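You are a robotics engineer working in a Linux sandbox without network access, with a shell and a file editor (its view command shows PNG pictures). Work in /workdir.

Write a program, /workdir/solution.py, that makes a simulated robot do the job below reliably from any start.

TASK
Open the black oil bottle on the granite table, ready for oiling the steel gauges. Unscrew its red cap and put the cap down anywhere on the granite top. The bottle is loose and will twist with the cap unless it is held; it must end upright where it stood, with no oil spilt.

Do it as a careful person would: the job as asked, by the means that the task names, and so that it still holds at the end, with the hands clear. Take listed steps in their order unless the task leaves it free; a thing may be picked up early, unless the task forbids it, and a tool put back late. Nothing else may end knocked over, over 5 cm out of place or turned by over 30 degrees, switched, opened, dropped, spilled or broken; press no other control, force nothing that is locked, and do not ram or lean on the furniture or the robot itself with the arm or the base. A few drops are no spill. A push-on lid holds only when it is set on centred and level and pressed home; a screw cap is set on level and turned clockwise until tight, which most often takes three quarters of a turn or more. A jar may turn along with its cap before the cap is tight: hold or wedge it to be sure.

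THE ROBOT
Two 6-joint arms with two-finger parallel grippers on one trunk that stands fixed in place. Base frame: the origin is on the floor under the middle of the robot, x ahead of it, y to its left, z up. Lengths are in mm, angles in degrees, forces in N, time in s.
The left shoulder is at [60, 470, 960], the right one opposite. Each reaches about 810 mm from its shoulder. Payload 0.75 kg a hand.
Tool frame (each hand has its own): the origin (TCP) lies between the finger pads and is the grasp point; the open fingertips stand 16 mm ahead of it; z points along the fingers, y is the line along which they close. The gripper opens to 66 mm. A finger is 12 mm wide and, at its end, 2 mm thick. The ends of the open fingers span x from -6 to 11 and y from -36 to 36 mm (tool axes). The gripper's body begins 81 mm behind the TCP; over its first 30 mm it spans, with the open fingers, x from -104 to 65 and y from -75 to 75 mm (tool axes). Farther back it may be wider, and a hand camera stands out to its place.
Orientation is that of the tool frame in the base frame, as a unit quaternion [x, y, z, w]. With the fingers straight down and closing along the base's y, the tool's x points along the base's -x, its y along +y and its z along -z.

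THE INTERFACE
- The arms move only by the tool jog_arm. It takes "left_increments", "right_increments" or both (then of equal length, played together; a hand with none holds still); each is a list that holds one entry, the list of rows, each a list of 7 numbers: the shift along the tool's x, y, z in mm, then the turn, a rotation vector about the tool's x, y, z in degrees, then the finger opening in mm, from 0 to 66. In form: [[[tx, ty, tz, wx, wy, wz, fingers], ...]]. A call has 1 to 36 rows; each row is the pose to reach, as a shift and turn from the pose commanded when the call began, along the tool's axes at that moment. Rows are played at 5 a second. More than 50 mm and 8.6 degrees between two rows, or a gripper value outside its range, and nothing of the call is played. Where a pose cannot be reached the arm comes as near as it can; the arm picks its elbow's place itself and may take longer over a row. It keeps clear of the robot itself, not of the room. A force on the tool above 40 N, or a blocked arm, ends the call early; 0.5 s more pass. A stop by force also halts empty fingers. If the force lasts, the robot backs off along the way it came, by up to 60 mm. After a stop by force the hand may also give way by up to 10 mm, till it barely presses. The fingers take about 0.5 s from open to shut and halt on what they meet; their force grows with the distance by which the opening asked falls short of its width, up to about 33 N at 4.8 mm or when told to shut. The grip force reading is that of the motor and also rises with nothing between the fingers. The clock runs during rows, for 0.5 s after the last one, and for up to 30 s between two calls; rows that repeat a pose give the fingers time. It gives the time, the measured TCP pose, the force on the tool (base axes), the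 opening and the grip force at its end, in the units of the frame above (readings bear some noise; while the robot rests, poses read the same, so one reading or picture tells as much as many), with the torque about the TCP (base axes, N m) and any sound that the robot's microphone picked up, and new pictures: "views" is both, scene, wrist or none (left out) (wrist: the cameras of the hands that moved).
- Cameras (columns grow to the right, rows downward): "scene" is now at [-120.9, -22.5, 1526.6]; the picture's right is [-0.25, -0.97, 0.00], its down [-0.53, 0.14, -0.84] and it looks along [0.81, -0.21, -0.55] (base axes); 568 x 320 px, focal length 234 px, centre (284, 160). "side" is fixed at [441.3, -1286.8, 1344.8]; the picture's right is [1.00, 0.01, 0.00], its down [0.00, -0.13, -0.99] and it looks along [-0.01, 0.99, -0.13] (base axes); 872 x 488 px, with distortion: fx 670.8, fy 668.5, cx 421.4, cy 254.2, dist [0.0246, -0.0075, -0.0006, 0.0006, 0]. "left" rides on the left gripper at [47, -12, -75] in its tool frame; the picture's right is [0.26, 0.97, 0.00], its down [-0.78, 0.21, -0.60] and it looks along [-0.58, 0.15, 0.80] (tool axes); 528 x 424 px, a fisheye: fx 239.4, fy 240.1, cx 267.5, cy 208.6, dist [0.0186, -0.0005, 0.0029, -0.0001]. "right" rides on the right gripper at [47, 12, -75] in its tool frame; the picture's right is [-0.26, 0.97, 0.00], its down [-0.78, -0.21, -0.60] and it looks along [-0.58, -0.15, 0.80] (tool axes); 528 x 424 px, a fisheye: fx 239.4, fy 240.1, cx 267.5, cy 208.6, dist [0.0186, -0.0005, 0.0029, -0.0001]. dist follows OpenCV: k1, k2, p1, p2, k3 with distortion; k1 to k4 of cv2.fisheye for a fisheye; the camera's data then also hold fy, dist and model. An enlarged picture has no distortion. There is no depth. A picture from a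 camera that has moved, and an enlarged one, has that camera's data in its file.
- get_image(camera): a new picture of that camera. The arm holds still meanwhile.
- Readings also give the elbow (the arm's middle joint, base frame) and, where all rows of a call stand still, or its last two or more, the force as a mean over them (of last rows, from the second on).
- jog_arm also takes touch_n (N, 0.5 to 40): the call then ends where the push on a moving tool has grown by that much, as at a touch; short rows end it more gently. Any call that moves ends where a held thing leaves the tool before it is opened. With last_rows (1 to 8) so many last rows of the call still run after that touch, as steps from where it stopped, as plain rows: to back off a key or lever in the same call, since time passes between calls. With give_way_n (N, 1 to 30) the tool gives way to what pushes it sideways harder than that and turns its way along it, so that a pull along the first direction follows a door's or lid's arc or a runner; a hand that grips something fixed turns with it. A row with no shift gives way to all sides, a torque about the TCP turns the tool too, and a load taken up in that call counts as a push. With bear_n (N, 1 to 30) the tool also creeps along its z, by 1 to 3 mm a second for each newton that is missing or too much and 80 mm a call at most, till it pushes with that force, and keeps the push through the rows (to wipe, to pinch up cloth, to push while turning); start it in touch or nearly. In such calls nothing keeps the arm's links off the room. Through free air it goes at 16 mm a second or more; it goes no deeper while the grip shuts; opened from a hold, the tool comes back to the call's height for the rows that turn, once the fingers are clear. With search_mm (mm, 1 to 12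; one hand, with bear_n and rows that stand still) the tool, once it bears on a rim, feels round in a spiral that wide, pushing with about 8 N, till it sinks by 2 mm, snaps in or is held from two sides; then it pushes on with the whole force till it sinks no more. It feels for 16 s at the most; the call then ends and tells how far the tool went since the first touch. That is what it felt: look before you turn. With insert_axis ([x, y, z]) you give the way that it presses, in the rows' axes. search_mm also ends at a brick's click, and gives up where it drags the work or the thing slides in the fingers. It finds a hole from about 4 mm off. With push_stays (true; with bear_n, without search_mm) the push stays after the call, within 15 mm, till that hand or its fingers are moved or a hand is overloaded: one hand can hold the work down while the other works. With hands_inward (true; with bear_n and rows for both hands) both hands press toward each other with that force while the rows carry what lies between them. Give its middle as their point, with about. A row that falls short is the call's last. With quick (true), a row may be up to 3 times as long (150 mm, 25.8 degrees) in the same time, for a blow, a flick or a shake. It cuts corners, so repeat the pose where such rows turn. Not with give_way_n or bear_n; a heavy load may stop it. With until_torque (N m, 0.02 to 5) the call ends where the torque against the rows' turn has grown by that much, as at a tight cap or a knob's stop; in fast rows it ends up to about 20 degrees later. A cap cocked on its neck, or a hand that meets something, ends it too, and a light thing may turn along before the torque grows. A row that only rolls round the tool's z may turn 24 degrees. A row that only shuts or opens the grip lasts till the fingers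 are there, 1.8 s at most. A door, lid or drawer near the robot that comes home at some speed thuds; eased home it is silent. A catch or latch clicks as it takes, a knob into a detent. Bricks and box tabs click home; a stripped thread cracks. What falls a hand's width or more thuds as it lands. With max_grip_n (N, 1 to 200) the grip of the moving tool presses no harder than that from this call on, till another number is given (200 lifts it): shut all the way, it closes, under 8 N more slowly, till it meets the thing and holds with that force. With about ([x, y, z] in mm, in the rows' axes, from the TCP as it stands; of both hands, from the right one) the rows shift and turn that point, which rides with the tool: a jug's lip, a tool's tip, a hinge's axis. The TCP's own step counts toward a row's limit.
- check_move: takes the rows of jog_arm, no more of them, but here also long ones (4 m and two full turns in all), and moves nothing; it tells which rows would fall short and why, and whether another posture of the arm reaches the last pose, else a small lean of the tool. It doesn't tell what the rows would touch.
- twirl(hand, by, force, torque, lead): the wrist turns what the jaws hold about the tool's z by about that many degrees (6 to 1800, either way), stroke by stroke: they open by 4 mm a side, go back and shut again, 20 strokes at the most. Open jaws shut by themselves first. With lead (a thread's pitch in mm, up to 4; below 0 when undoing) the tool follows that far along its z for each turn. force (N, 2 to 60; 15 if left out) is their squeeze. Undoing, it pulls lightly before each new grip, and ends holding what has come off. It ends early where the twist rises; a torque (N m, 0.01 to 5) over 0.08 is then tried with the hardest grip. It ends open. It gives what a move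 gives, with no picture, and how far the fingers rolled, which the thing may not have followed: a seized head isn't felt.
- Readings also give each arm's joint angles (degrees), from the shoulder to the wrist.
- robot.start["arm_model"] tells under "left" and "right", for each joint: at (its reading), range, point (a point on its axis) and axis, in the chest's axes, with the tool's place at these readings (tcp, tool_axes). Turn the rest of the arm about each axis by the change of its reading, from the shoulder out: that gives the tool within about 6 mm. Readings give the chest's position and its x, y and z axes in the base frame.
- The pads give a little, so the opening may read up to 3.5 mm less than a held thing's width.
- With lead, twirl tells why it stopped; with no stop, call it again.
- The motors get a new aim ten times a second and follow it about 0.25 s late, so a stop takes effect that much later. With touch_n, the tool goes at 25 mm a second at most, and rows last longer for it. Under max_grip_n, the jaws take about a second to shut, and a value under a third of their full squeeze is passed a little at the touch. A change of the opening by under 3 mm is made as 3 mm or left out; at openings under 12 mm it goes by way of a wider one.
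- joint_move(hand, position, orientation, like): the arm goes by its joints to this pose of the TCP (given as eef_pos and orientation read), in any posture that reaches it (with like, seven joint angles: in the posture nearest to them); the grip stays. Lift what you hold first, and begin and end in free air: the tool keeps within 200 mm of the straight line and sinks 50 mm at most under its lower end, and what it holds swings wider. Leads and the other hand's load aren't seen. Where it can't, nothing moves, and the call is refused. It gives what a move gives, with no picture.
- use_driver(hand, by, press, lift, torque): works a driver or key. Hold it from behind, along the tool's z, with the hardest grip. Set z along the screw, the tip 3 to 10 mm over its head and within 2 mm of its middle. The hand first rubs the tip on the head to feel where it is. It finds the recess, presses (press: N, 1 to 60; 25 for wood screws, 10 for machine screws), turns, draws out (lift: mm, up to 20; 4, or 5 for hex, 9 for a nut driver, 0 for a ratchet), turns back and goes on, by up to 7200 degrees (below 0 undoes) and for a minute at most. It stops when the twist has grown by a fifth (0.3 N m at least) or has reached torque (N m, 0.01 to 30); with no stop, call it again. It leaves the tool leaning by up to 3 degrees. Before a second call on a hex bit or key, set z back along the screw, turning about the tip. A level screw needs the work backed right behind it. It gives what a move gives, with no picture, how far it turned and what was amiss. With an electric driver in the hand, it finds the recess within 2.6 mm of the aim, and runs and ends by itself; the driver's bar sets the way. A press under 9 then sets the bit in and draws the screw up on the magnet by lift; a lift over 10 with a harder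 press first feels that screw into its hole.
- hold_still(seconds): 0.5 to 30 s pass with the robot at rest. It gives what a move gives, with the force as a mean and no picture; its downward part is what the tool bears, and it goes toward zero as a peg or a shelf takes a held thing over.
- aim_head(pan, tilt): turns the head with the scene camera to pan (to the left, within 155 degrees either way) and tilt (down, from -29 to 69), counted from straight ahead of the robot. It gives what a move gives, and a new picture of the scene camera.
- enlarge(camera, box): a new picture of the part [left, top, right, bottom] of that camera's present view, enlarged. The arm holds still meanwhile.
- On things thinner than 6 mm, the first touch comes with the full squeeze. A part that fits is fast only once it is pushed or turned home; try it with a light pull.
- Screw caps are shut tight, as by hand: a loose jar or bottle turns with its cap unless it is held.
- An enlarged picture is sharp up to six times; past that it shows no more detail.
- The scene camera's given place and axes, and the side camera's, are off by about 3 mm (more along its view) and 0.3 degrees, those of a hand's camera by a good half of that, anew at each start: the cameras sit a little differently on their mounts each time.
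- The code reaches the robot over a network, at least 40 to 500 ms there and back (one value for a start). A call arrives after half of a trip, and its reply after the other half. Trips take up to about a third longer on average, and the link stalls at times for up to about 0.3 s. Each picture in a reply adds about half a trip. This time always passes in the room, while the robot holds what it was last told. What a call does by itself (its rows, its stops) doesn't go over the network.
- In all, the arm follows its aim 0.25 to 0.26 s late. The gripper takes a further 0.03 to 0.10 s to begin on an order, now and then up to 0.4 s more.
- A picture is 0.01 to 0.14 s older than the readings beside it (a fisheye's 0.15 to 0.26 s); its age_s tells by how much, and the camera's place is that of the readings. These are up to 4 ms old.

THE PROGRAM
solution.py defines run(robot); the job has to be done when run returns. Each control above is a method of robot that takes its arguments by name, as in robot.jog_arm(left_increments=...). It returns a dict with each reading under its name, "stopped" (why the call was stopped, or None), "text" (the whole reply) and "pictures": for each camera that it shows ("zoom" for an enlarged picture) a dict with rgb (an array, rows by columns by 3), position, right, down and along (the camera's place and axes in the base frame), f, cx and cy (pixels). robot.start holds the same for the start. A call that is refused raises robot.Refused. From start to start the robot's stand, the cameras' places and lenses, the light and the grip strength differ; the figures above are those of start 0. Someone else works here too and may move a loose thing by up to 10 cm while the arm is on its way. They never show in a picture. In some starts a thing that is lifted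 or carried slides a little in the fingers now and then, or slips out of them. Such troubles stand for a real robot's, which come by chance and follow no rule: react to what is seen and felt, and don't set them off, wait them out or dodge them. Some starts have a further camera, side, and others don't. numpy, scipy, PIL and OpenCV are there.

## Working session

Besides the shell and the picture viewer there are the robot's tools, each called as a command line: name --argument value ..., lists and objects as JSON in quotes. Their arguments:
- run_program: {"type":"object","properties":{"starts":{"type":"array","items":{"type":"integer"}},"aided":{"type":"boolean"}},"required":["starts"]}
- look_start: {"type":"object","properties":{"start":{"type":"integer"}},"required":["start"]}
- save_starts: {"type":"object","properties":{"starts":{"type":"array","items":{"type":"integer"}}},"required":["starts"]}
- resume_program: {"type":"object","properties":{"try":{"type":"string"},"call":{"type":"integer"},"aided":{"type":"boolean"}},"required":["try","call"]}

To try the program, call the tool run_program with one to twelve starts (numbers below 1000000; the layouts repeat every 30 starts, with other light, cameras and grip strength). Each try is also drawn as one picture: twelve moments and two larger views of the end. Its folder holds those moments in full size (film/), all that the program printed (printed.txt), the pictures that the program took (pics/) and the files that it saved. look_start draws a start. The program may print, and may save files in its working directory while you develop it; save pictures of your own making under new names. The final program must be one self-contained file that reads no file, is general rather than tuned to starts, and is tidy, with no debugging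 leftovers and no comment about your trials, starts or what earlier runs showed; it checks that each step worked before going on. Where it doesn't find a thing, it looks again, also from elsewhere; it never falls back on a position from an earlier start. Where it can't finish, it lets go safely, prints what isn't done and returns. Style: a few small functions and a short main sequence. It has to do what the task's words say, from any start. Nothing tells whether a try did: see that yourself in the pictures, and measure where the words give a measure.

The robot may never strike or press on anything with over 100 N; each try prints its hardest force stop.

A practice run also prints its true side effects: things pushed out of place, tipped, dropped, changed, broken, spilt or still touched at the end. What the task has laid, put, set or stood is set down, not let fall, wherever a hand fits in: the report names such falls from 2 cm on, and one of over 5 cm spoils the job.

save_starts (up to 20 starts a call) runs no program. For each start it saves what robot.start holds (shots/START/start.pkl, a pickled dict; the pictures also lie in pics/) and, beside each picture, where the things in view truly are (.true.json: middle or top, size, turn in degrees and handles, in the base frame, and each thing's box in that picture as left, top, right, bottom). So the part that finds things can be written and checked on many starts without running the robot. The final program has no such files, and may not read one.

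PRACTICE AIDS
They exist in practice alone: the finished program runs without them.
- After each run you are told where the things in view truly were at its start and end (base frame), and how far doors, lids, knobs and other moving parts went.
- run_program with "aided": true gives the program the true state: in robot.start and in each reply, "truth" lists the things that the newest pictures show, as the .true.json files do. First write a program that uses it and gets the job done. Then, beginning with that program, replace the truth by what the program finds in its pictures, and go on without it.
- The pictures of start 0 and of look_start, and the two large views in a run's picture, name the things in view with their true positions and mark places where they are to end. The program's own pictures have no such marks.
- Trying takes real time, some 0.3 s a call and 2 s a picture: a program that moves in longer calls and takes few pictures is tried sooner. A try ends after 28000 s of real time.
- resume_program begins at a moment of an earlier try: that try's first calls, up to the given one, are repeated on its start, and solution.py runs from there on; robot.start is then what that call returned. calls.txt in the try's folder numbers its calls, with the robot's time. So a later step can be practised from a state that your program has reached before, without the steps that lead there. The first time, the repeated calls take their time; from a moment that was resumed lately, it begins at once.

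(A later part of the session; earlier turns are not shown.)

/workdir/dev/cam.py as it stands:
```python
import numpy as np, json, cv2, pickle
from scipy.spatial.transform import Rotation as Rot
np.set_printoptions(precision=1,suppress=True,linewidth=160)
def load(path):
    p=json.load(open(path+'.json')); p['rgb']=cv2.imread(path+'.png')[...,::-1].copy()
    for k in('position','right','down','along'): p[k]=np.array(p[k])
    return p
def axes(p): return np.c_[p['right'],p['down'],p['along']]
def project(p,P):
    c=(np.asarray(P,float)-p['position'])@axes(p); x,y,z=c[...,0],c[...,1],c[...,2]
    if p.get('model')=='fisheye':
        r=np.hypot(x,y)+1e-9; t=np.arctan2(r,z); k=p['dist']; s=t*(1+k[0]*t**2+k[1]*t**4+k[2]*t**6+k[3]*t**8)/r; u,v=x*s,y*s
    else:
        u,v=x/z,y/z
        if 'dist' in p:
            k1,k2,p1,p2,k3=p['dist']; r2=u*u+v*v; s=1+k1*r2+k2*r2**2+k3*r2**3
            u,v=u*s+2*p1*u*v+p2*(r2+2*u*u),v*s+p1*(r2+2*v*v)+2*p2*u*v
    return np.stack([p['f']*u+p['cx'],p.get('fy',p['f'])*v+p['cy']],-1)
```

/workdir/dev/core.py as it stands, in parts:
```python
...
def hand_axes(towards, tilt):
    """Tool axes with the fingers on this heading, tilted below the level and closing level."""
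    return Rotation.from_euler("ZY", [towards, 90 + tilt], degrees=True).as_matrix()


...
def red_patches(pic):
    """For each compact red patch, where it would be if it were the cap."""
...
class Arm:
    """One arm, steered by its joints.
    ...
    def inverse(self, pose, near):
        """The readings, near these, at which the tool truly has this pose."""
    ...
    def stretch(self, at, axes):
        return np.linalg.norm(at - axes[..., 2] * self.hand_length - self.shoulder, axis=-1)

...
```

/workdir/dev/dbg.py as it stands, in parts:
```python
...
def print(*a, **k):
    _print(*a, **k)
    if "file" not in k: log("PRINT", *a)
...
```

```bash
cd /workdir/dev && python stats.py 013 | cut -c1-260; for d in ../runs/013_*; do echo $d; grep -E "PLAN|RANGE" $d/dbg.txt | tr '\n' ' '; echo; grep -B3 "JOB" $d/dbg.txt | grep -o "('sli[^)]*)" | tail -1;  awk '/JOB/{exit} /TRUTH/{l=$0} END{print l}' $d/dbg.txt | cut -c1-70; done
```

```text
013_start13 F 33 31 elbow 44.4 48.4 dz [1.2, 0.0, -0.1, -0.9, -0.9, -0.6, 11.8] | bottle tilt 2 yaw 7.0 span [82. 57.  2.] score 0.77 lid [678.0, -223.0, 891.0] tilt 0 
013_start15 F 38 25 elbow 37.8 60.5 dz [2.2, 1.6, 1.3, 2.0, 1.8, 1.5, 10.8] | bottle tilt 1 yaw 3.0 span [57. 77.  1.] score 0.72 lid [603.0, 192.0, 891.0] tilt 0 
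013_start16 F 37 25 elbow 38.3 59.8 dz [3.0, 2.4, 3.4, 2.8, 2.1, 11.7] | bottle tilt 1 yaw 4.0 span [61. 69.  1.] score 0.73 lid [611.0, 201.0, 891.0] tilt 0 
013_start2 F 24 36 elbow 58.9 47.8 dz [0.0, 0.3, 1.1, 1.1, 0.1, -0.3, 14.4] | bottle tilt 1 yaw 3.0 span [84. 67.  1.] score 0.75 lid [676.0, -166.0, 891.0] tilt 0 
013_start21 F 28 38 elbow 60.1 37.5 dz [2.1, 3.2, 2.7, 2.6, 2.5, 2.8, 11.7] | bottle tilt 1 yaw 3.0 span [58. 70.  1.] score 0.73 lid [686.0, -171.0, 891.0] tilt 0 
013_start4 F 30 34 elbow 47.8 47.9 dz [-0.2, -0.3, 0.5, 0.0, -0.1, 0.8, 11.7] | bottle tilt 0 yaw 5.0 span [88. 89.  1.] score 0.83 lid [498.0, -290.0, 891.0] tilt 0 
013_start5 F 30 37 elbow 36.5 33.8 dz [3.4, 3.9, 2.5, 3.0, 3.5, 13.9] | bottle tilt 0 yaw 4.0 span [68. 51.  1.] score 0.76 lid [654.0, -220.0, 891.0] tilt 0 
013_start8 F 26 36 elbow 56.9 41.4 dz [1.1, 1.1, 1.0, 0.7, 1.3, 1.8, 14.8] | bottle tilt 1 yaw 3.0 span [75. 65.  1.] score 0.75 lid [684.0, -188.0, 891.0] tilt 0 
../runs/013_start13
[34] PLAN hold left -12.0 [-40. -40.   0.] [67] RANGE 17 57 
('sli', [661.0, -9.0, 991.0], 2.0, 0)
[30]   TRUTH [('sli', [661.0, -9.0, 991.0], 2.0, 0)]
../runs/013_start15
[31] PLAN hold right 0.0 [-60.  60.   0.] [66] RANGE -66 -24 
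('sli', [628.0, -75.0, 991.0], 2.0, 0)
[27]   TRUTH [('sli', [628.0, -75.0, 991.0], 2.0, 0)]
../runs/013_start16
[38] PLAN hold right 4.0 [-60.  60.   0.] [73] RANGE -67 -21 
('sli', [635.0, -67.0, 991.0], 1.0, 0)
[34]   TRUTH [('sli', [635.0, -67.0, 991.0], 1.0, 0)]
../runs/013_start2
[35] PLAN hold left -4.0 [-80. -60.   0.] [69] RANGE 22 66 
('sli', [642.0, 65.0, 991.0], -1.0, 0)
[31]   TRUTH [('sli', [642.0, 65.0, 991.0], -1.0, 0)]
../runs/013_start21
[34] PLAN hold left -0.0 [-60. -60.   0.] [68] RANGE 24 66 
('sli', [632.0, 70.0, 991.0], -2.0, 0)
[30]   TRUTH [('sli', [632.0, 70.0, 991.0], -2.0, 0)]
../runs/013_start4
[40] PLAN hold left -8.0 [-60. -60.   0.] [76] RANGE 16 60 
('sli', [667.0, 28.0, 991.0], -1.0, 0)
[36]   TRUTH [('sli', [667.0, 28.0, 991.0], -1.0, 0)]
../runs/013_start5
[37] PLAN hold left -12.0 [-20.   0.   0.] [69] RANGE 14 62 
('sli', [647.0, -45.0, 991.0], 0.0, 0)
[33]   TRUTH [('sli', [647.0, -45.0, 991.0], 0.0, 0)]
../runs/013_start8
[32] PLAN hold left -4.0 [-60. -60.   0.] [69] RANGE 22 64 
('sli', [655.0, 52.0, 991.0], -1.0, 0)
[28]   TRUTH [('sli', [655.0, 52.0, 991.0], -1.0, 0)]
```

```bash
cd /workdir/dev && sed 's/^ANGLES = .*/ANGLES = (70, 250)/' test_move.py > test_move2.py && cat core.py dbg.py test_move2.py > ../solution.py
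```

```text
(no output)
```

run_program --starts '[0,3,6,9,1,7,10,11,12,14]' --aided true

```text
start 0: the program ran to its end; ended at 220 s after 132 calls; force stops 0; side effects: way oil was pushed out of place; picture: runs/014_start0/film.png
truly, at the start (base frame, mm): slideway oil bottle middle [530.0, 50.0, 991.0], turned 0.0 degrees; lid middle [530.0, 50.0, 1095.0], turned 0.0 degrees; try square middle [600.0, -280.0, 884.0], turned -90.0 degrees; sponge middle [400.0, -130.0, 896.0]
truly, at the end (base frame, mm): slideway oil bottle middle [485.0, 107.0, 991.0], turned 4.0 degrees; lid middle [533.0, 280.0, 891.0], turned -69.0 degrees; try square middle [600.0, -280.0, 884.0], turned -90.0 degrees; drive shaft middle [650.0, 350.0, 891.0], turned -80.0 degrees; sponge middle [400.0, -130.0, 896.0]

start 3: the program ran to its end; ended at 272 s after 180 calls; force stops 0; side effects: way oil was pushed out of place; picture: runs/014_start3/film.png
truly, at the start (base frame, mm): slideway oil bottle middle [530.0, 50.0, 991.0], turned 0.0 degrees; lid middle [530.0, 50.0, 1095.0], turned 0.0 degrees; try square middle [600.0, -280.0, 884.0], turned -90.0 degrees; sponge middle [400.0, -130.0, 896.0]
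truly, at the end (base frame, mm): slideway oil bottle middle [473.0, 106.0, 991.0], turned -1.0 degrees; try square middle [600.0, -280.0, 884.0], turned -90.0 degrees; sponge middle [400.0, -130.0, 896.0]
Starting afresh: the cap is not where it was put
Starting afresh: row 1 steps farther than a row can; nothing moved
Starting afresh: row 1 steps farther than a row can; nothing moved
Starting afresh: row 1 steps farther than a row can; nothing moved
Starting afresh: row 1 steps farther than a row can; nothing moved
Starting afresh: row 1 steps farther than a row can; nothing moved
Not done: row 1 steps farther than a row can; nothing moved

start 6: the program ran to its end; ended at 204 s after 137 calls; force stops 0; side effects: way oil was pushed out of place; picture: runs/014_start6/film.png
truly, at the start (base frame, mm): slideway oil bottle middle [530.0, 50.0, 991.0], turned 0.0 degrees; try square middle [600.0, -280.0, 884.0], turned -90.0 degrees; sponge middle [400.0, -130.0, 896.0]
truly, at the end (base frame, mm): slideway oil bottle middle [459.0, 13.0, 991.0], turned -1.0 degrees; try square middle [600.0, -280.0, 884.0], turned -90.0 degrees; sponge middle [400.0, -130.0, 896.0]

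start 9: the program ran to its end; ended at 206 s after 127 calls; force stops 0; side effects: way oil was pushed out of place; picture: runs/014_start9/film.png
truly, at the start (base frame, mm): slideway oil bottle middle [530.0, 50.0, 991.0], turned 0.0 degrees; try square middle [600.0, -280.0, 884.0], turned -90.0 degrees; sponge middle [400.0, -130.0, 896.0]
truly, at the end (base frame, mm): slideway oil bottle middle [433.0, 80.0, 991.0], turned 0.0 degrees; lid middle [528.0, 248.0, 891.0], turned -70.0 degrees; try square middle [600.0, -280.0, 884.0], turned -90.0 degrees; sponge middle [400.0, -130.0, 896.0]; drive shaft middle [650.0, 350.0, 891.0], turned -80.0 degrees

start 1: the program ran to its end; ended at 279 s after 155 calls; force stops 0; side effects: way oil was pushed out of place; picture: runs/014_start1/film.png
truly, at the start (base frame, mm): slideway oil bottle middle [580.0, 50.0, 991.0], turned 0.0 degrees; lid middle [580.0, 50.0, 1095.0], turned 0.0 degrees
truly, at the end (base frame, mm): slideway oil bottle middle [508.0, 78.0, 991.0], turned 0.0 degrees

start 7: the program ran to its end; ended at 232 s after 125 calls; force stops 0; side effects: way oil was pushed out of place; picture: runs/014_start7/film.png
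truly, at the start (base frame, mm): slideway oil bottle middle [580.0, 50.0, 991.0], turned 0.0 degrees
truly, at the end (base frame, mm): slideway oil bottle middle [500.0, 73.0, 991.0], turned 1.0 degrees

start 10: the program ran to its end; ended at 213 s after 123 calls; force stops 0; side effects: way oil was pushed out of place; picture: runs/014_start10/film.png
truly, at the start (base frame, mm): slideway oil bottle middle [580.0, 50.0, 991.0], turned 0.0 degrees
truly, at the end (base frame, mm): slideway oil bottle middle [497.0, 45.0, 991.0], turned 0.0 degrees

start 11: the program ran to its end; ended at 238 s after 133 calls; force stops 0; side effects: way oil was pushed out of place; picture: runs/014_start11/film.png
truly, at the start (base frame, mm): slideway oil bottle middle [580.0, 0.0, 991.0], turned 0.0 degrees; sponge middle [450.0, -180.0, 896.0]; try square middle [650.0, -330.0, 884.0], turned -90.0 degrees
truly, at the end (base frame, mm): slideway oil bottle middle [478.0, 8.0, 991.0], turned 0.0 degrees; sponge middle [450.0, -180.0, 896.0]; try square middle [650.0, -330.0, 884.0], turned -90.0 degrees

start 12: the program ran to its end; ended at 269 s after 135 calls; force stops 0; side effects: way oil was pushed out of place; picture: runs/014_start12/film.png
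truly, at the start (base frame, mm): slideway oil bottle middle [580.0, 50.0, 991.0], turned 0.0 degrees
truly, at the end (base frame, mm): slideway oil bottle middle [556.0, 129.0, 991.0], turned -2.0 degrees

start 14: the program ran to its end; ended at 196 s after 121 calls; force stops 0; side effects: way oil was pushed out of place; picture: runs/014_start14/film.png
truly, at the start (base frame, mm): slideway oil bottle middle [580.0, 0.0, 991.0], turned 0.0 degrees; sponge middle [450.0, -180.0, 896.0]; try square middle [650.0, -330.0, 884.0], turned -90.0 degrees
truly, at the end (base frame, mm): slideway oil bottle middle [508.0, -30.0, 991.0], turned -1.0 degrees; sponge middle [450.0, -180.0, 896.0]; try square middle [650.0, -330.0, 884.0], turned -90.0 degrees
```

```bash
cd /workdir/dev && python stats.py 014 | cut -c1-260; grep -n -E "PLAN|RANGE|SPOT|CAP|PRINT|LETGO|LIFTED" ../runs/014_start3/dbg.txt; awk '/LIFTED/{f=1} f' ../runs/014_start3/dbg.txt | cut -c1-190 | head -90
```

```text
014_start0 F 25 31 elbow 75.1 46.2 dz [0.2, 2.3, 1.2, 0.4, 1.2, 13.2] | bottle tilt 2 yaw 4.0 span [46. 59.  2.] score 0.83 lid [533.0, 280.0, 891.0] tilt 0 
014_start1 F 23 37 elbow 75.6 39.2 dz [2.3, 3.7, 2.8, 3.1, 3.1, 2.0, 1.7, 1.3, 15.3] | bottle tilt 1 yaw 0 span [74. 34.  1.] score 0.79 lid [653.0, -157.0, 891.0] tilt 0 
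014_start10 F 33 26 elbow 56.8 57.3 dz [1.9, 2.0, 0.9, 1.2, 2.0, 13.0] | bottle tilt 2 yaw 1.0 span [87.  7.  2.] score 0.83 lid [631.0, 217.0, 891.0] tilt 0 
014_start11 F 31 26 elbow 54.6 58.6 dz [0.4, 1.1, -0.6, 0.6, -0.2, 13.1] | bottle tilt 3 yaw 1.0 span [103.  13.   2.] score 0.82 lid [619.0, 171.0, 891.0] tilt 0 
014_start12 F 22 37 elbow 76.3 35.8 dz [2.0, 1.6, 2.4, 2.7, 3.0, 12.3] | bottle tilt 0 yaw 2.0 span [64. 80.  1.] score 0.81 lid [668.0, -160.0, 891.0] tilt 0 
014_start14 F 31 23 elbow 50.7 57.1 dz [0.4, 1.3, 0.9, 1.5, 0.9, 8.3] | bottle tilt 1 yaw 2.0 span [74. 34.  1.] score 0.89 lid [642.0, 134.0, 891.0] tilt 0 
014_start3 F 19 37 elbow 84.0 45.0 dz [0.3, 1.6, 0.4, 0.5, 1.3, -0.4, 0.0, 1.2, 13.6] | bottle tilt 1 yaw 1.0 span [58. 59.  1.] score 0.02 lid [612.0, -76.0, 891.0] tilt 0  Starting afresh: the cap is not where it was put  Starting afresh: row 1 steps farther
014_start6 F 32 32 elbow 57.8 48.2 dz [1.2, 2.5, 0.5, 1.6, 2.1, 12.0] | bottle tilt 1 yaw 2.0 span [72. 38.  2.] score 0.84 lid [601.0, 178.0, 891.0] tilt 0 
014_start7 F 27 27 elbow 66.6 46.9 dz [0.2, 0.3, -0.7, 0.8, 0.4, 12.6] | bottle tilt 0 yaw 1.0 span [81. 25.  1.] score 0.81 lid [600.0, 245.0, 891.0] tilt 0 
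014_start9 F 22 25 elbow 81.5 53.8 dz [0.3, 0.2, 0.8, -1.1, 0.2, 13.1] | bottle tilt 1 yaw 1.0 span [97. 31.  1.] score 0.8 lid [528.0, 248.0, 891.0] tilt 0 
42:[34] PLAN hold left -0.0 [0. 0. 0.]
65:[56] SPOT [607.9 -62.3 890.4]
82:[66] RANGE 39 71
180:[133] LIFTED None
201:[144] LETGO
206:[149] CAP [216.2 315.1 901.6]
207:[149] PRINT Starting afresh: the cap is not where it was put
222:[168] CAP [217.  322.2 901.6]
223:[169] SPOT [455.8 273.4 890.6]
232:[175] PRINT Starting afresh: row 1 steps farther than a row can; nothing moved
233:[175] PRINT Starting afresh: row 1 steps farther than a row can; nothing moved
234:[175] PRINT Starting afresh: row 1 steps farther than a row can; nothing moved
235:[175] PRINT Starting afresh: row 1 steps farther than a row can; nothing moved
236:[175] PRINT Starting afresh: row 1 steps farther than a row can; nothing moved
237:[175] PRINT Not done: row 1 steps farther than a row can; nothing moved
[133] LIFTED None
[134]   TRUTH [('sli', [473.0, 106.0, 992.0], -1.0, 0), ('lid', [520.0, 49.0, 1142.0], -82.0, 4)]
[134]    go r [ 508.6   53.1 1158.1] [54.6 19.9 -0.4] F [24.3, 23.7, 8.4] op 37.0 err [ 1.  -1.4  1.6] 6
[135]   TRUTH [('sli', [473.0, 106.0, 992.0], -1.0, 0), ('lid', [615.0, -73.0, 936.0], -100.0, 21)]
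[135]    go r [608.9 -63.6 949.4] [36.3 41.6  0.3] F [-22.8, -13.7, -2.1] op 36.8 err [ 1.  -1.4  3. ] 18
[136]   TRUTH [('sli', [473.0, 106.0, 992.0], -1.0, 0), ('lid', [616.0, -75.0, 915.0], -100.0, 21)]
[136]    go r [609.7 -65.  928.8] [36.2 42.2 -0.3] F [5.4, 3.7, 7.1] op 36.8 err [ 1.8 -2.7  0.3] 4
[137]   TRUTH [('sli', [473.0, 106.0, 992.0], -1.0, 0), ('lid', [616.0, -75.0, 903.0], -100.0, 21)]
[137]    push r [609.7 -64.7 916.1] [36.3 42.3 -0.2] F [3.0, 3.3, 6.1] op 36.8 err [-0.   0.2 -0.7] 5
[138]   TRUTH [('sli', [473.0, 106.0, 991.0], -1.0, 0), ('lid', [616.0, -74.0, 897.0], -100.0, 21)]
[138]    push r [609.8 -64.2 910.8] [36.3 42.1 -0.1] F [3.1, 3.7, 7.6] op 36.8 err [0.1 0.8 0.1] 2
[139]   TRUTH [('sli', [472.0, 106.0, 991.0], -1.0, 0), ('lid', [617.0, -74.0, 897.0], -100.0, 21)]
[139]    push r [610.8 -63.3 911.4] [36.4 41.3 -0.1] F [8.2, 6.6, 9.7] op 36.8 err [1.1 1.7 6.7] 3
[140]   TRUTH [('sli', [472.0, 106.0, 991.0], -1.0, 0), ('lid', [617.0, -73.0, 897.0], -100.0, 20)]
[140]    push r [611.3 -62.7 911.3] [36.2 40.8 -0.2] F [6.6, 4.5, 11.4] op 36.8 err [ 1.6  2.2 12.5] 5
[141]   TRUTH [('sli', [473.0, 106.0, 992.0], -1.0, 0), ('lid', [618.0, -73.0, 897.0], -100.0, 20)]
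[142]   TRUTH [('sli', [473.0, 106.0, 992.0], -1.0, 0), ('lid', [612.0, -76.0, 891.0], -95.0, 0)]
[142]   grip r [611.4 -63.  911.5] [36.1 40.9  0.1] F [-3.7, -2.4, -1.5] op 65.7 0.1 t 219.5 [34.4 44.4 64.5  2.7 22.3 -0.3]
[143]   TRUTH [('sli', [473.0, 106.0, 991.0], -1.0, 0), ('lid', [612.0, -76.0, 891.0], -95.0, 0)]
[143]    go r [590.7 -78.6 971.6] [36.1 40.6  0.1] F [21.7, 14.3, -3.7] op 65.7 err [0.7 0.  2.2] 11
[144]    go r [ 295.2 -466.4 1167.3] [ 0.4 87.6  1. ] F [2.3, 2.8, -10.2] op 65.7 err [-4.9  3.5  7.4] 18
[144] LETGO
[146]   grip l [431.1 100.2 987.4] [ 0.5  5.1 -0.2] F [-2.0, 5.8, -1.0] op 65.7 0.0 t 229.9 [  62.4   26.3  106.5 -102.8   66.7  132.7]
[147]    go l [ 333.6   99.9 1001.7] [0.5 5.3 0.3] F [5.5, -13.7, -7.8] op 65.7 err [-0.3  0.8 -0.7] 17
[148]   TRUTH [('sli', [473.0, 106.0, 991.0], -1.0, 0)]
[148]    go l [ 299.3  470.4 1158.7] [-0.  89.2 -0.8] F [-9.3, -2.2, -11.7] op 65.7 err [-0.8  0.3 -1.2] 22
[149] CAP [216.2 315.1 901.6]
[149] PRINT Starting afresh: the cap is not where it was put
[150]    go l [ 299.5  470.9 1159. ] [-0.  89.1 -0.8] F [-9.0, -1.0, -10.8] op 65.7 err [-0.6  0.8 -0.9] 1
[151]    go r [ 299.2 -469.4 1163.4] [ 0.1 89.2  0.3] F [-8.4, -0.5, -9.3] op 65.7 err [-0.9  0.5  3.5] 1
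[153]    fit at [  -9.5  105.7 1335.4] rot [ -0.    0.  -59.1] 0.17 0.13
[154]    fit at [604.  -72.4 902. ] rot [-0.  -0.  12.7] 0.16 1.00
[155]    fit at [ 957.4 -759.7 1481.8] rot [ -0.    0.  -31.7] 0.27 0.34
[157]    fit at [-209.5  549.5 1064.3] rot [ -0.   -0.  -35.2] 0.02 0.14
[158]    fit at [603.1 -72.2 903.1] rot [-0.   0.  24.7] 0.15 1.00
[160]    fit at [606.4 -71.9 901. ] rot [-0.   0.  -4.8] 0.20 1.00
[161]    fit at [ 979.8 -791.  1442.9] rot [  0.  -0. -26.] 0.15 1.00
[163]    fit at [  10.8  134.1 1309.2] rot [  0.    0.  -34.7] 0.10 0.10
[164]    fit at [605.4 -73.  899.6] rot [ 0.  -0.  15.3] 0.16 1.00
[165]    fit at [ 956.7 -758.7 1503.4] rot [ -0.    0.  -32.4] 0.21 0.31
[167]    fit at [608.1 -71.7 900.5] rot [ 0.  -0.  12.1] 0.14 1.00
[167] FOUND None
[168] CAP [217.  322.2 901.6]
[169] SPOT [455.8 273.4 890.6]
[170]   NOTE left hand out of reach, approached as far as the arm can row 15 (row 15: joint 5 at its end (1 is at the shoulder); short by 15.0 mm and 6.0 degrees)
[170]    go l [ 159.8  401.  1015.8] [-38.6  48.2  -2.2] F [1.4, 8.4, 5.4] op 65.7 err [18.6  7.4 20.5] 16
[171]    go l [ 160.6  401.8 1013.1] [-38.3  47.6  -2.8] F [2.1, 8.4, 5.5] op 65.7 err [19.3  8.2 17.8] 3
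[172]   NOTE left hand out of reach, approached as far as the arm can row 2 (row 2: joint 5 at its end (1 is at the shoulder); short by 3.0 mm and 1.0 degrees)
[172]    go l [ 165.5  399.8 1016.6] [-37.7  45.7  -3. ] F [2.6, 4.7, 4.7] op 65.7 err [24.2  6.2 21.3] 2
[173]    go l [ 169.   398.1 1017.5] [-37.5  43.4  -3.6] F [-3.9, 6.5, 7.0] op 65.7 err [27.8  4.5 22.2] 2
[174]    fit at [ 216.   262.9 1080.4] rot [-0.  -0.4  0. ] 0.00 0.32
[175]   grip l [ 168.7  397.5 1017. ] [-37.7  43.4  -3.8] F [-3.8, 4.7, 6.3] op 65.7 0.0 t 271.1 [ -93.6  -73.5  154.5   42.3  125.4 -108.9]
[175] PRINT Starting afresh: row 1 steps farther than a row can; nothing moved
[175] PRINT Starting afresh: row 1 steps farther than a row can; nothing moved
[175] PRINT Starting afresh: row 1 steps farther than a row can; nothing moved
[175] PRINT Starting afresh: row 1 steps farther than a row can; nothing moved
[175] PRINT Starting afresh: row 1 steps farther than a row can; nothing moved
[175] PRINT Not done: row 1 steps farther than a row can; nothing moved
```

View /workdir/runs/014_start3/film.png

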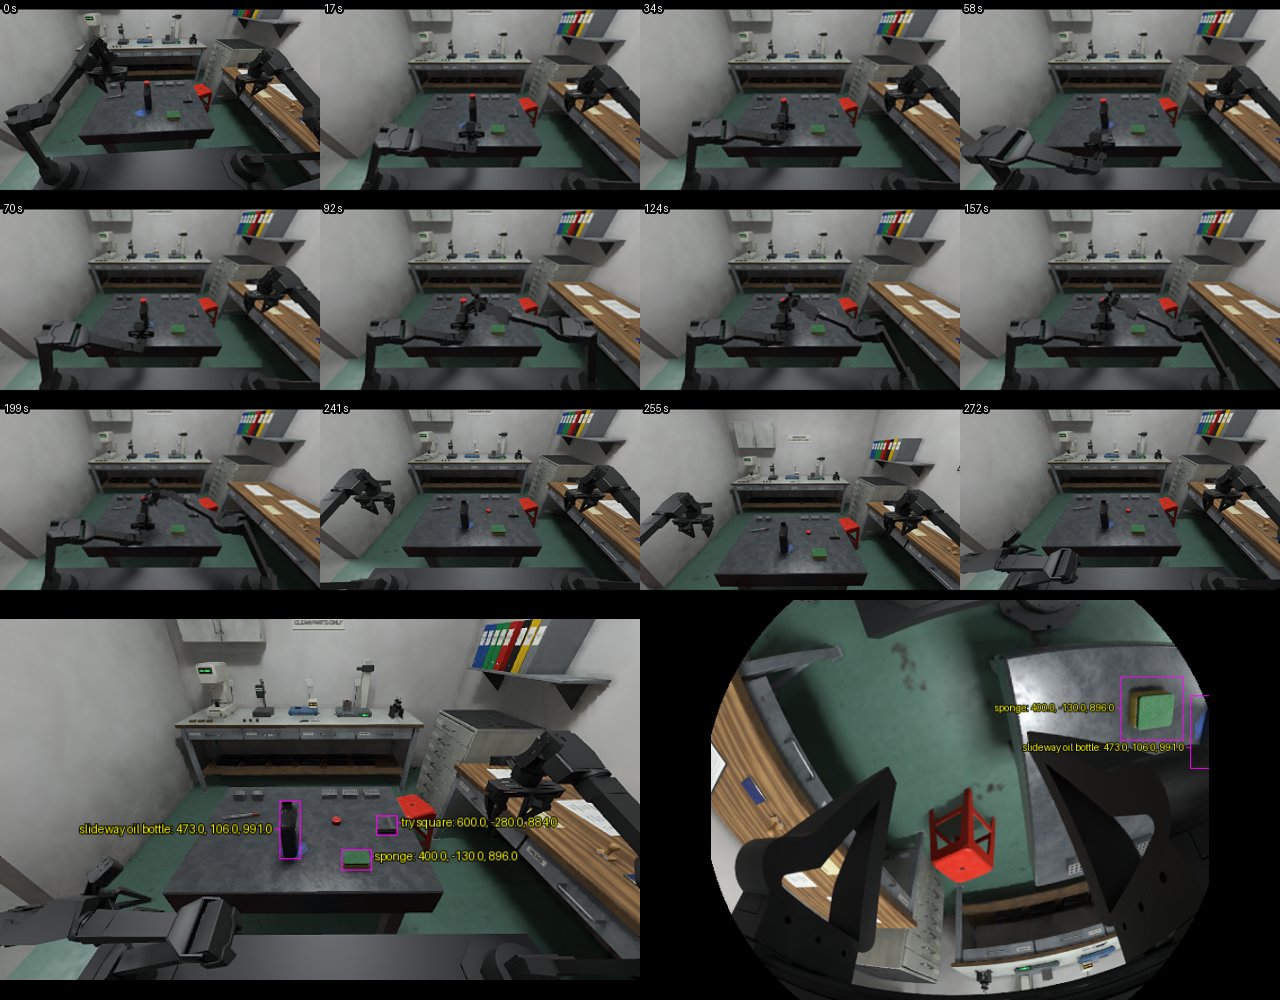

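```bash
cd /workdir/dev && ls ../runs/014_start3/pics | tail -32 | tr '\n' ' '; sed -n '148,152p' ../runs/014_start3/calls.txt | cut -c1-200; cat t8.py | head -30
```

```text
182_zoom.json 182_zoom.png 183_scene.json 183_scene.png 184_zoom.json 184_zoom.png 185_zoom.json 185_zoom.png 186_scene.json 186_scene.png 187_zoom.json 187_zoom.png 188_zoom.json 188_zoom.png 189_scene.json 189_scene.png 190_zoom.json 190_zoom.png 191_zoom.json 191_zoom.png 192_zoom.json 192_zoom.png 193_scene.json 193_scene.png 194_zoom.json 194_zoom.png 195_scene.json 195_scene.png 196_scene.json 196_scene.png 201_left.json 201_left.png 148 239.6 s jog_arm
149 240.8 s aim_head
150 242.0 s jog_arm
151 243.1 s jog_arm
152 244.3 s aim_head
import cam, core as C, numpy as np, cv2, glob, sys, random
fs=sorted(f[:-4] for f in glob.glob('/workdir/runs/0[01]*/pics/*_left.png') if '/000_' not in f and f.split('/')[3][:3] in ('009','010'))
random.seed(1); random.shuffle(fs); res=[]
for f in fs[:150]:
    p=cam.load(f); exp=p['position']+C.unit(p['along'])*100
    at=C.nearest_patch(p,np.array([575,10,1097.]))
    b,_,sc=C.best_fit(p,[C.Bottle(at,C.turned(r*C.unit(at-p['position']))) for r in (0,-6,6)],[4,4,4],False)
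    res.append((sc,f,b,p))
res.sort(key=lambda r:r[0]); print(np.round([r[0] for r in res],2))
ims=[]
for sc,f,b,p in res[:12]:
    im=cv2.resize(p['rgb'],None,fx=2,fy=2); pts,px,out=C.outline(p,C.CAP,*b,C.silhouette(p,C.CAP,*b))
    for u in px: cv2.circle(im,tuple(np.round((u+.5)*2-.5).astype(int)),1,(0,255,0),-1)
    x,y=np.clip((C.project(p,b.at)*2).astype(int),160,[1056-160,848-160]); t=im[y-160:y+160,x-160:x+160].copy()
    cv2.putText(t,f"{f.split('/')[3]} {f[-8:-5]} {sc:.2f}",(3,15),0,.5,(255,255,0)); ims.append(t)
cv2.imwrite('/workdir/pics/v.png',np.vstack([np.hstack(ims[i:i+4]) for i in (0,4,8)])[...,::-1])
```

```bash
cd /workdir/dev && ls ../runs/014_start3/pics | grep png | tail -26 | tr '\n' ' '; cat > t10.py <<'EOF'
import cam, core as C, numpy as np, cv2, glob
fs=sorted(glob.glob('/workdir/runs/014_start3/pics/1[6-9]*_scene.png'))
ims=[]
for f in fs:
    p=cam.load(f[:-4]); im=cv2.resize(p['rgb'],None,fx=2,fy=2)
    for q in C.red_patches(p):
        s=q-p['position']; st=(901-p['position'][2])/s[2]
        u=(C.project(p,q)*2).astype(int); cv2.circle(im,tuple(u),14,(0,255,255),1)
        if 0.6<st<1.4: print(f[-14:],q.round(),round(st,2),u//2)
    ims.append((f,im))
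cv2.imwrite('/workdir/pics/v.png',[im for f,im in ims if '195' in f][0][...,::-1])
EOF
python t10.py
```

```text
111_right.png 119_right.png 128_right.png 136_right.png 144_right.png 152_right.png 176_scene.png 179_scene.png 180_zoom.png 181_zoom.png 182_zoom.png 183_scene.png 184_zoom.png 185_zoom.png 186_scene.png 187_zoom.png 188_zoom.png 189_scene.png 190_zoom.png 191_zoom.png 192_zoom.png 193_scene.png 194_zoom.png 195_scene.png 196_scene.png 201_left.png /176_scene.png [316. 409. 717.] 0.77 [186 257]
/176_scene.png [604. -72. 911.] 1.02 [298 177]
/179_scene.png [ 147.  247. 1030.] 1.26 [188 257]
/179_scene.png [604. -72. 911.] 1.02 [298 177]
/183_scene.png [632. -75. 889.] 0.98 [358 161]
/186_scene.png [611. -72. 907.] 1.01 [239 154]
/189_scene.png [315. 496. 712.] 0.77 [152 309]
/189_scene.png [623. -75. 895.] 0.99 [298 215]
/193_scene.png [632. -73. 890.] 0.98 [298 101]
/195_scene.png [247. 351. 845.] 0.92 [184 257]
/195_scene.png [699. -83. 830.] 0.9 [298 177]
/196_scene.png [170. 243. 982.] 1.15 [197 258]
/196_scene.png [693. -81. 836.] 0.91 [298 177]
```

View /workdir/pics/v.png

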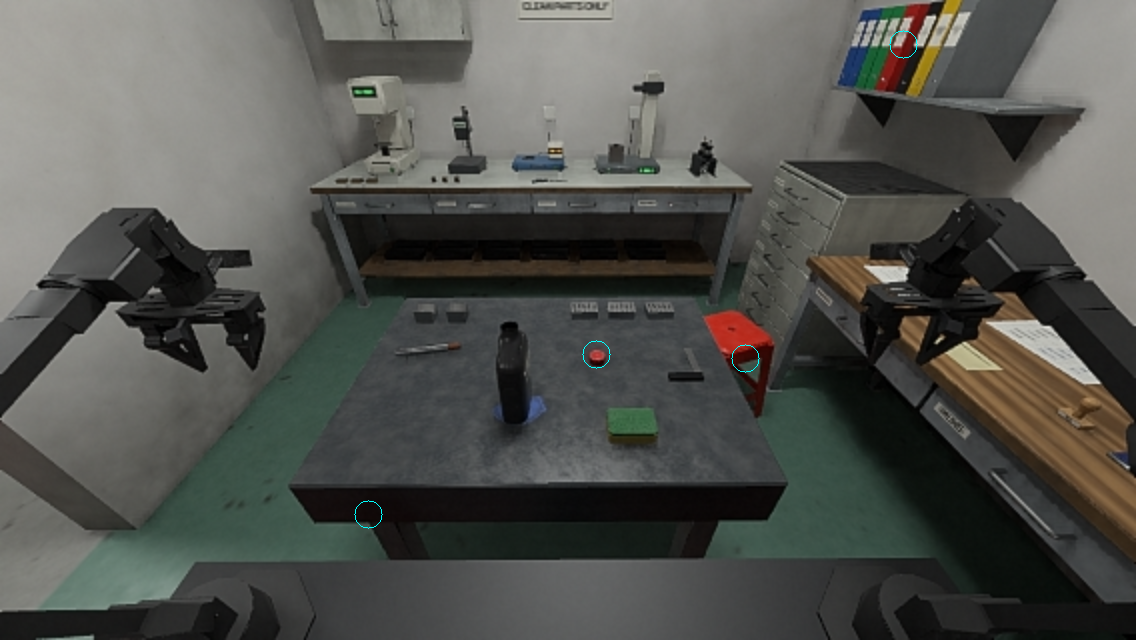

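```bash
cd /workdir/dev && grep -l "out of reach" ../runs/01*/dbg.txt; python - <<'EOF'
import pickle,numpy as np,re,glob
s=pickle.load(open('/workdir/shots/0/start.pkl','rb'))
for n in ('left','right'): print(s['arm_model'][n]['range'])
A={'l':[],'r':[]}
for f in glob.glob('/workdir/runs/01[1-4]*/dbg.txt'):
    if '014_start3' in f: continue
    for l in open(f):
        m=re.search(r'grip ([lr]) .* t [\d.]+ \[([^\]]*)\]',l)
        if m: A[m[1]].append([float(x) for x in m[2].split()])
for k,v in A.items(): print(k,np.min(v,0),np.max(v,0))
EOF
cat > t11.py <<'EOF'
import cam, core as C, numpy as np, cv2, glob, re
# peak red excess of every patch near table height / cap height in scene pictures
res=[]
for d in sorted(glob.glob('/workdir/runs/01[0-4]*')):
    fs=sorted(glob.glob(d+'/pics/*_scene.png'))
    for f in fs[1:2]+fs[-2:]:
        p=cam.load(f[:-4])
        r,g,b=np.moveaxis(cv2.GaussianBlur(p['rgb'].astype('f4'),(0,0),.7),-1,0); ex=cv2.dilate(np.clip(r-np.maximum(g,b)-1.5*abs(g-b),0,None),np.ones((5,5)))
        for q in C.red_patches(p):
            u=np.round(C.project(p,q)).astype(int); res.append((ex[u[1],u[0]],*q,f[14:]))
res.sort(key=lambda r:r[0])
e=np.array([r[0] for r in res]); print(np.histogram(e,[0,10,15,20,25,30,40,50,60,80,100,255]))
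for r in res:
    if 400<r[1]<750 and -300<r[2]<350 and r[0]<70: print(np.round(r[:4]),r[4])
EOF
python t11.py
```

```text
../runs/014_start0/dbg.txt
../runs/014_start3/dbg.txt
[[-175.0, 175.0], [-104.0, 70.0], [0.0, 0.0], [2.0, 178.0], [-175.0, 175.0], [-105.0, 126.0], [-175.0, 175.0]]
[[-175.0, 175.0], [-104.0, 70.0], [0.0, 0.0], [2.0, 178.0], [-175.0, 175.0], [-105.0, 126.0], [-175.0, 175.0]]
l [  21.3    9.8   35.6 -114.7   -3.6  -59.3] [ 64.7  63.9 119.   55.9  68.4 137.2]
r [  21.6    9.4   33.1 -107.8   -7.6  -56.3] [ 74.2  63.6 127.3  45.4  74.2 127. ]
(array([ 17,   1,   0,   0,   0,   1,  28,  24,  39,  81, 276]), array([  0,  10,  15,  20,  25,  30,  40,  50,  60,  80, 100, 255]))
```

```bash
cd /workdir/dev && grep -B4 -A4 "out of reach" ../runs/014_start0/dbg.txt | cut -c1-220; cat > t12.py <<'EOF'
import cam, core as C, numpy as np, cv2, glob, random
fs=[f for f in glob.glob('/workdir/runs/01[0-4]*/pics/*.png') if '/000_' not in f and ('_left' in f or '_right' in f or '_zoom' in f)]
random.seed(0); random.shuffle(fs); res=[]
for f in fs[:900]:
    p=cam.load(f[:-4])
    r,g,b=np.moveaxis(cv2.GaussianBlur(p['rgb'].astype('f4'),(0,0),.7),-1,0); ex=np.clip(r-np.maximum(g,b)-1.5*abs(g-b),0,None)
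    res.append((np.percentile(ex,99.95),f[14:]))
res.sort(); print([(round(a),b) for a,b in res[:14]])
EOF
python t12.py
```

```text
[121]    push l [527.6 289.1 903.2] [-20.7  40.7  -0.8] F [-9.8, -0.4, 16.7] op 36.9 err [-0.  -5.7 10.7] 4
[122]   TRUTH [('sli', [485.0, 108.0, 992.0], 4.0, 0), ('lid', [524.0, 287.0, 904.0], -70.0, 3)]
[123]   TRUTH [('sli', [485.0, 107.0, 992.0], 4.0, 0), ('lid', [533.0, 280.0, 891.0], -69.0, 0)]
[123]   grip l [527.1 284.6 905.4] [-21.3  40.2  -1. ] F [1.7, -0.8, -1.1] op 65.7 0.1 t 198.7 [ 23.9  14.3 119.  -20.6  -3.1  16.9]
[124]   NOTE left hand out of reach, approached as far as the arm can row 6 (row 6: the arm can't take that pose from this posture; short by 7.0 mm and 0.0 degrees)
[124]    go l [515.4 287.9 929.4] [-21.   39.9  -0.7] F [12.1, -3.9, -6.4] op 66.0 err [ 13.1  -6.8 -33.6] 11
[125]   TRUTH [('sli', [485.0, 107.0, 991.0], 4.0, 0), ('lid', [533.0, 280.0, 891.0], -69.0, 0)]
[125]    go l [ 309.   467.3 1126.3] [ 1.2 89.7 -0.2] F [-8.9, -0.5, -9.8] op 66.0 err [  9.   -2.6 -33.7] 14
[125] LETGO
[(12, '014_start3/pics/039_zoom.png'), (13, '012_start4/pics/215_zoom.png'), (13, '013_start4/pics/173_zoom.png'), (13, '014_start3/pics/190_zoom.png'), (27, '013_start13/pics/141_right.png'), (28, '013_start13/pics/084_right.png'), (29, '013_start13/pics/081_right.png'), (31, '010_start13/pics/102_left.png'), (32, '013_start13/pics/099_right.png'), (32, '013_start13/pics/108_right.png'), (34, '013_start13/pics/133_right.png'), (35, '012_start16/pics/083_right.png'), (35, '010_start13/pics/112_left.png'), (35, '012_start16/pics/130_right.png')]
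```

```bash
cd /workdir/dev && cat > t13.py <<'EOF'
import pickle,sys,numpy as np
from core import *
class R: pass
r=R(); r.start=pickle.load(open('/workdir/shots/0/start.pkl','rb'))
a=Arm(r,'left')
np.set_printoptions(precision=0,suppress=True,linewidth=200)
for D in range(280,761,40):
    row=[]
    for tilt in (42,50,60,70,80,np.interp(D,[400,620],[75,42])):
        try:
            o=[]
            for z in (900,950):
                at=np.r_[a.shoulder[:2]+D*np.array([np.cos(-.4),np.sin(-.4)]),z]; ax=hand_axes(np.degrees(-.4),tilt)
                q=a.inverse((at,ax),np.array([23,20,90,0,30,0.])); o.append(q[4]*np.sign(np.cos(np.radians(q[3]))))
            row.append(f"{tilt:.0f}: j5 {o[0]:4.0f} {o[1]:4.0f} s{a.stretch(at,ax):.0f}")
        except Unfinished: row.append('--'.ljust(21))
    print(D,*row,sep=' | ')
EOF
python t13.py; grep -h SPOT ../runs/011*/dbg.txt | tr '\n' ' '
```

```text
280 | 42: j5   -6   11 s181 | 50: j5    7   22 s208 | 60: j5   21   35 s243 | 70: j5   34   46 s276 | 80: j5   46   57 s308 | 75: j5   40   52 s293
320 | 42: j5   -8    7 s211 | 50: j5    5   19 s239 | 60: j5   20   32 s274 | 70: j5   34   45 s308 | 80: j5   46   57 s341 | 75: j5   40   51 s325
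360 | 42: j5   -8    5 s245 | 50: j5    5   17 s272 | 60: j5   20   32 s307 | 70: j5   35   45 s342 | 80: j5   48   57 s375 | 75: j5   41   51 s358
400 | 42: j5   -7    5 s280 | 50: j5    6   17 s307 | 60: j5   22   32 s342 | 70: j5   36   46 s376 | 80: j5   50   59 s410 | 75: j5   43   53 s393
440 | 42: j5   -5    6 s317 | 50: j5    8   18 s343 | 60: j5   24   33 s377 | 70: j5   39   48 s412 | 80: j5   53   62 s446 | 69: j5   37   46 s409
480 | 42: j5   -2    8 s354 | 50: j5   11   20 s380 | 60: j5   27   36 s414 | 70: j5   42   51 s448 | 80: j5   57   65 s483 | 63: j5   32   40 s424
520 | 42: j5    1   10 s392 | 50: j5   14   23 s417 | 60: j5   30   39 s451 | 70: j5   46   54 s485 | 80: j5   62   70 s520 | 57: j5   26   34 s440
560 | 42: j5    5   13 s430 | 50: j5   19   27 s455 | 60: j5   35   43 s488 | 70: j5   51   59 s523 | 80: j5   68   76 s558 | 51: j5   20   28 s458
600 | 42: j5   10   18 s468 | 50: j5   23   31 s493 | 60: j5   40   48 s526 | 70: j5   58   66 s561 | 80: j5   77   87 s595 | 45: j5   15   23 s477
640 | 42: j5   15   23 s507 | 50: j5   29   37 s531 | 60: j5   47   55 s564 | 70: j5   68   78 s599 | --                    | 42: j5   15   23 s507
680 | 42: j5   22   29 s546 | 50: j5   37   44 s570 | 60: j5   58   69 s603 | --                    | --                    | 42: j5   22   29 s546
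720 | 42: j5   31   39 s585 | 50: j5   50   61 s609 | --                    | --                    | --                    | 42: j5   31   39 s585
760 | --                    | --                    | --                    | --                    | --                    | --                   
[26] SPOT [570.6 199.  879. ] [24] SPOT [585.8 203.8 879.5] [25] SPOT [576.  207.6 880.1] [25] SPOT [591.5 205.9 873.9] [27] SPOT [552.2 254.8 884.9] [30] SPOT [585.1 248.8 883.5] [28] SPOT [577.5 192.4 880.1] [27] SPOT [531.7 256.2 876.7] [24] SPOT [586.1 199.3 880. ] [24] SPOT [586.6 201.1 879.3] [23] SPOT [577.4 201.  885.2] [25] SPOT [587.  196.6 877.7] 
```

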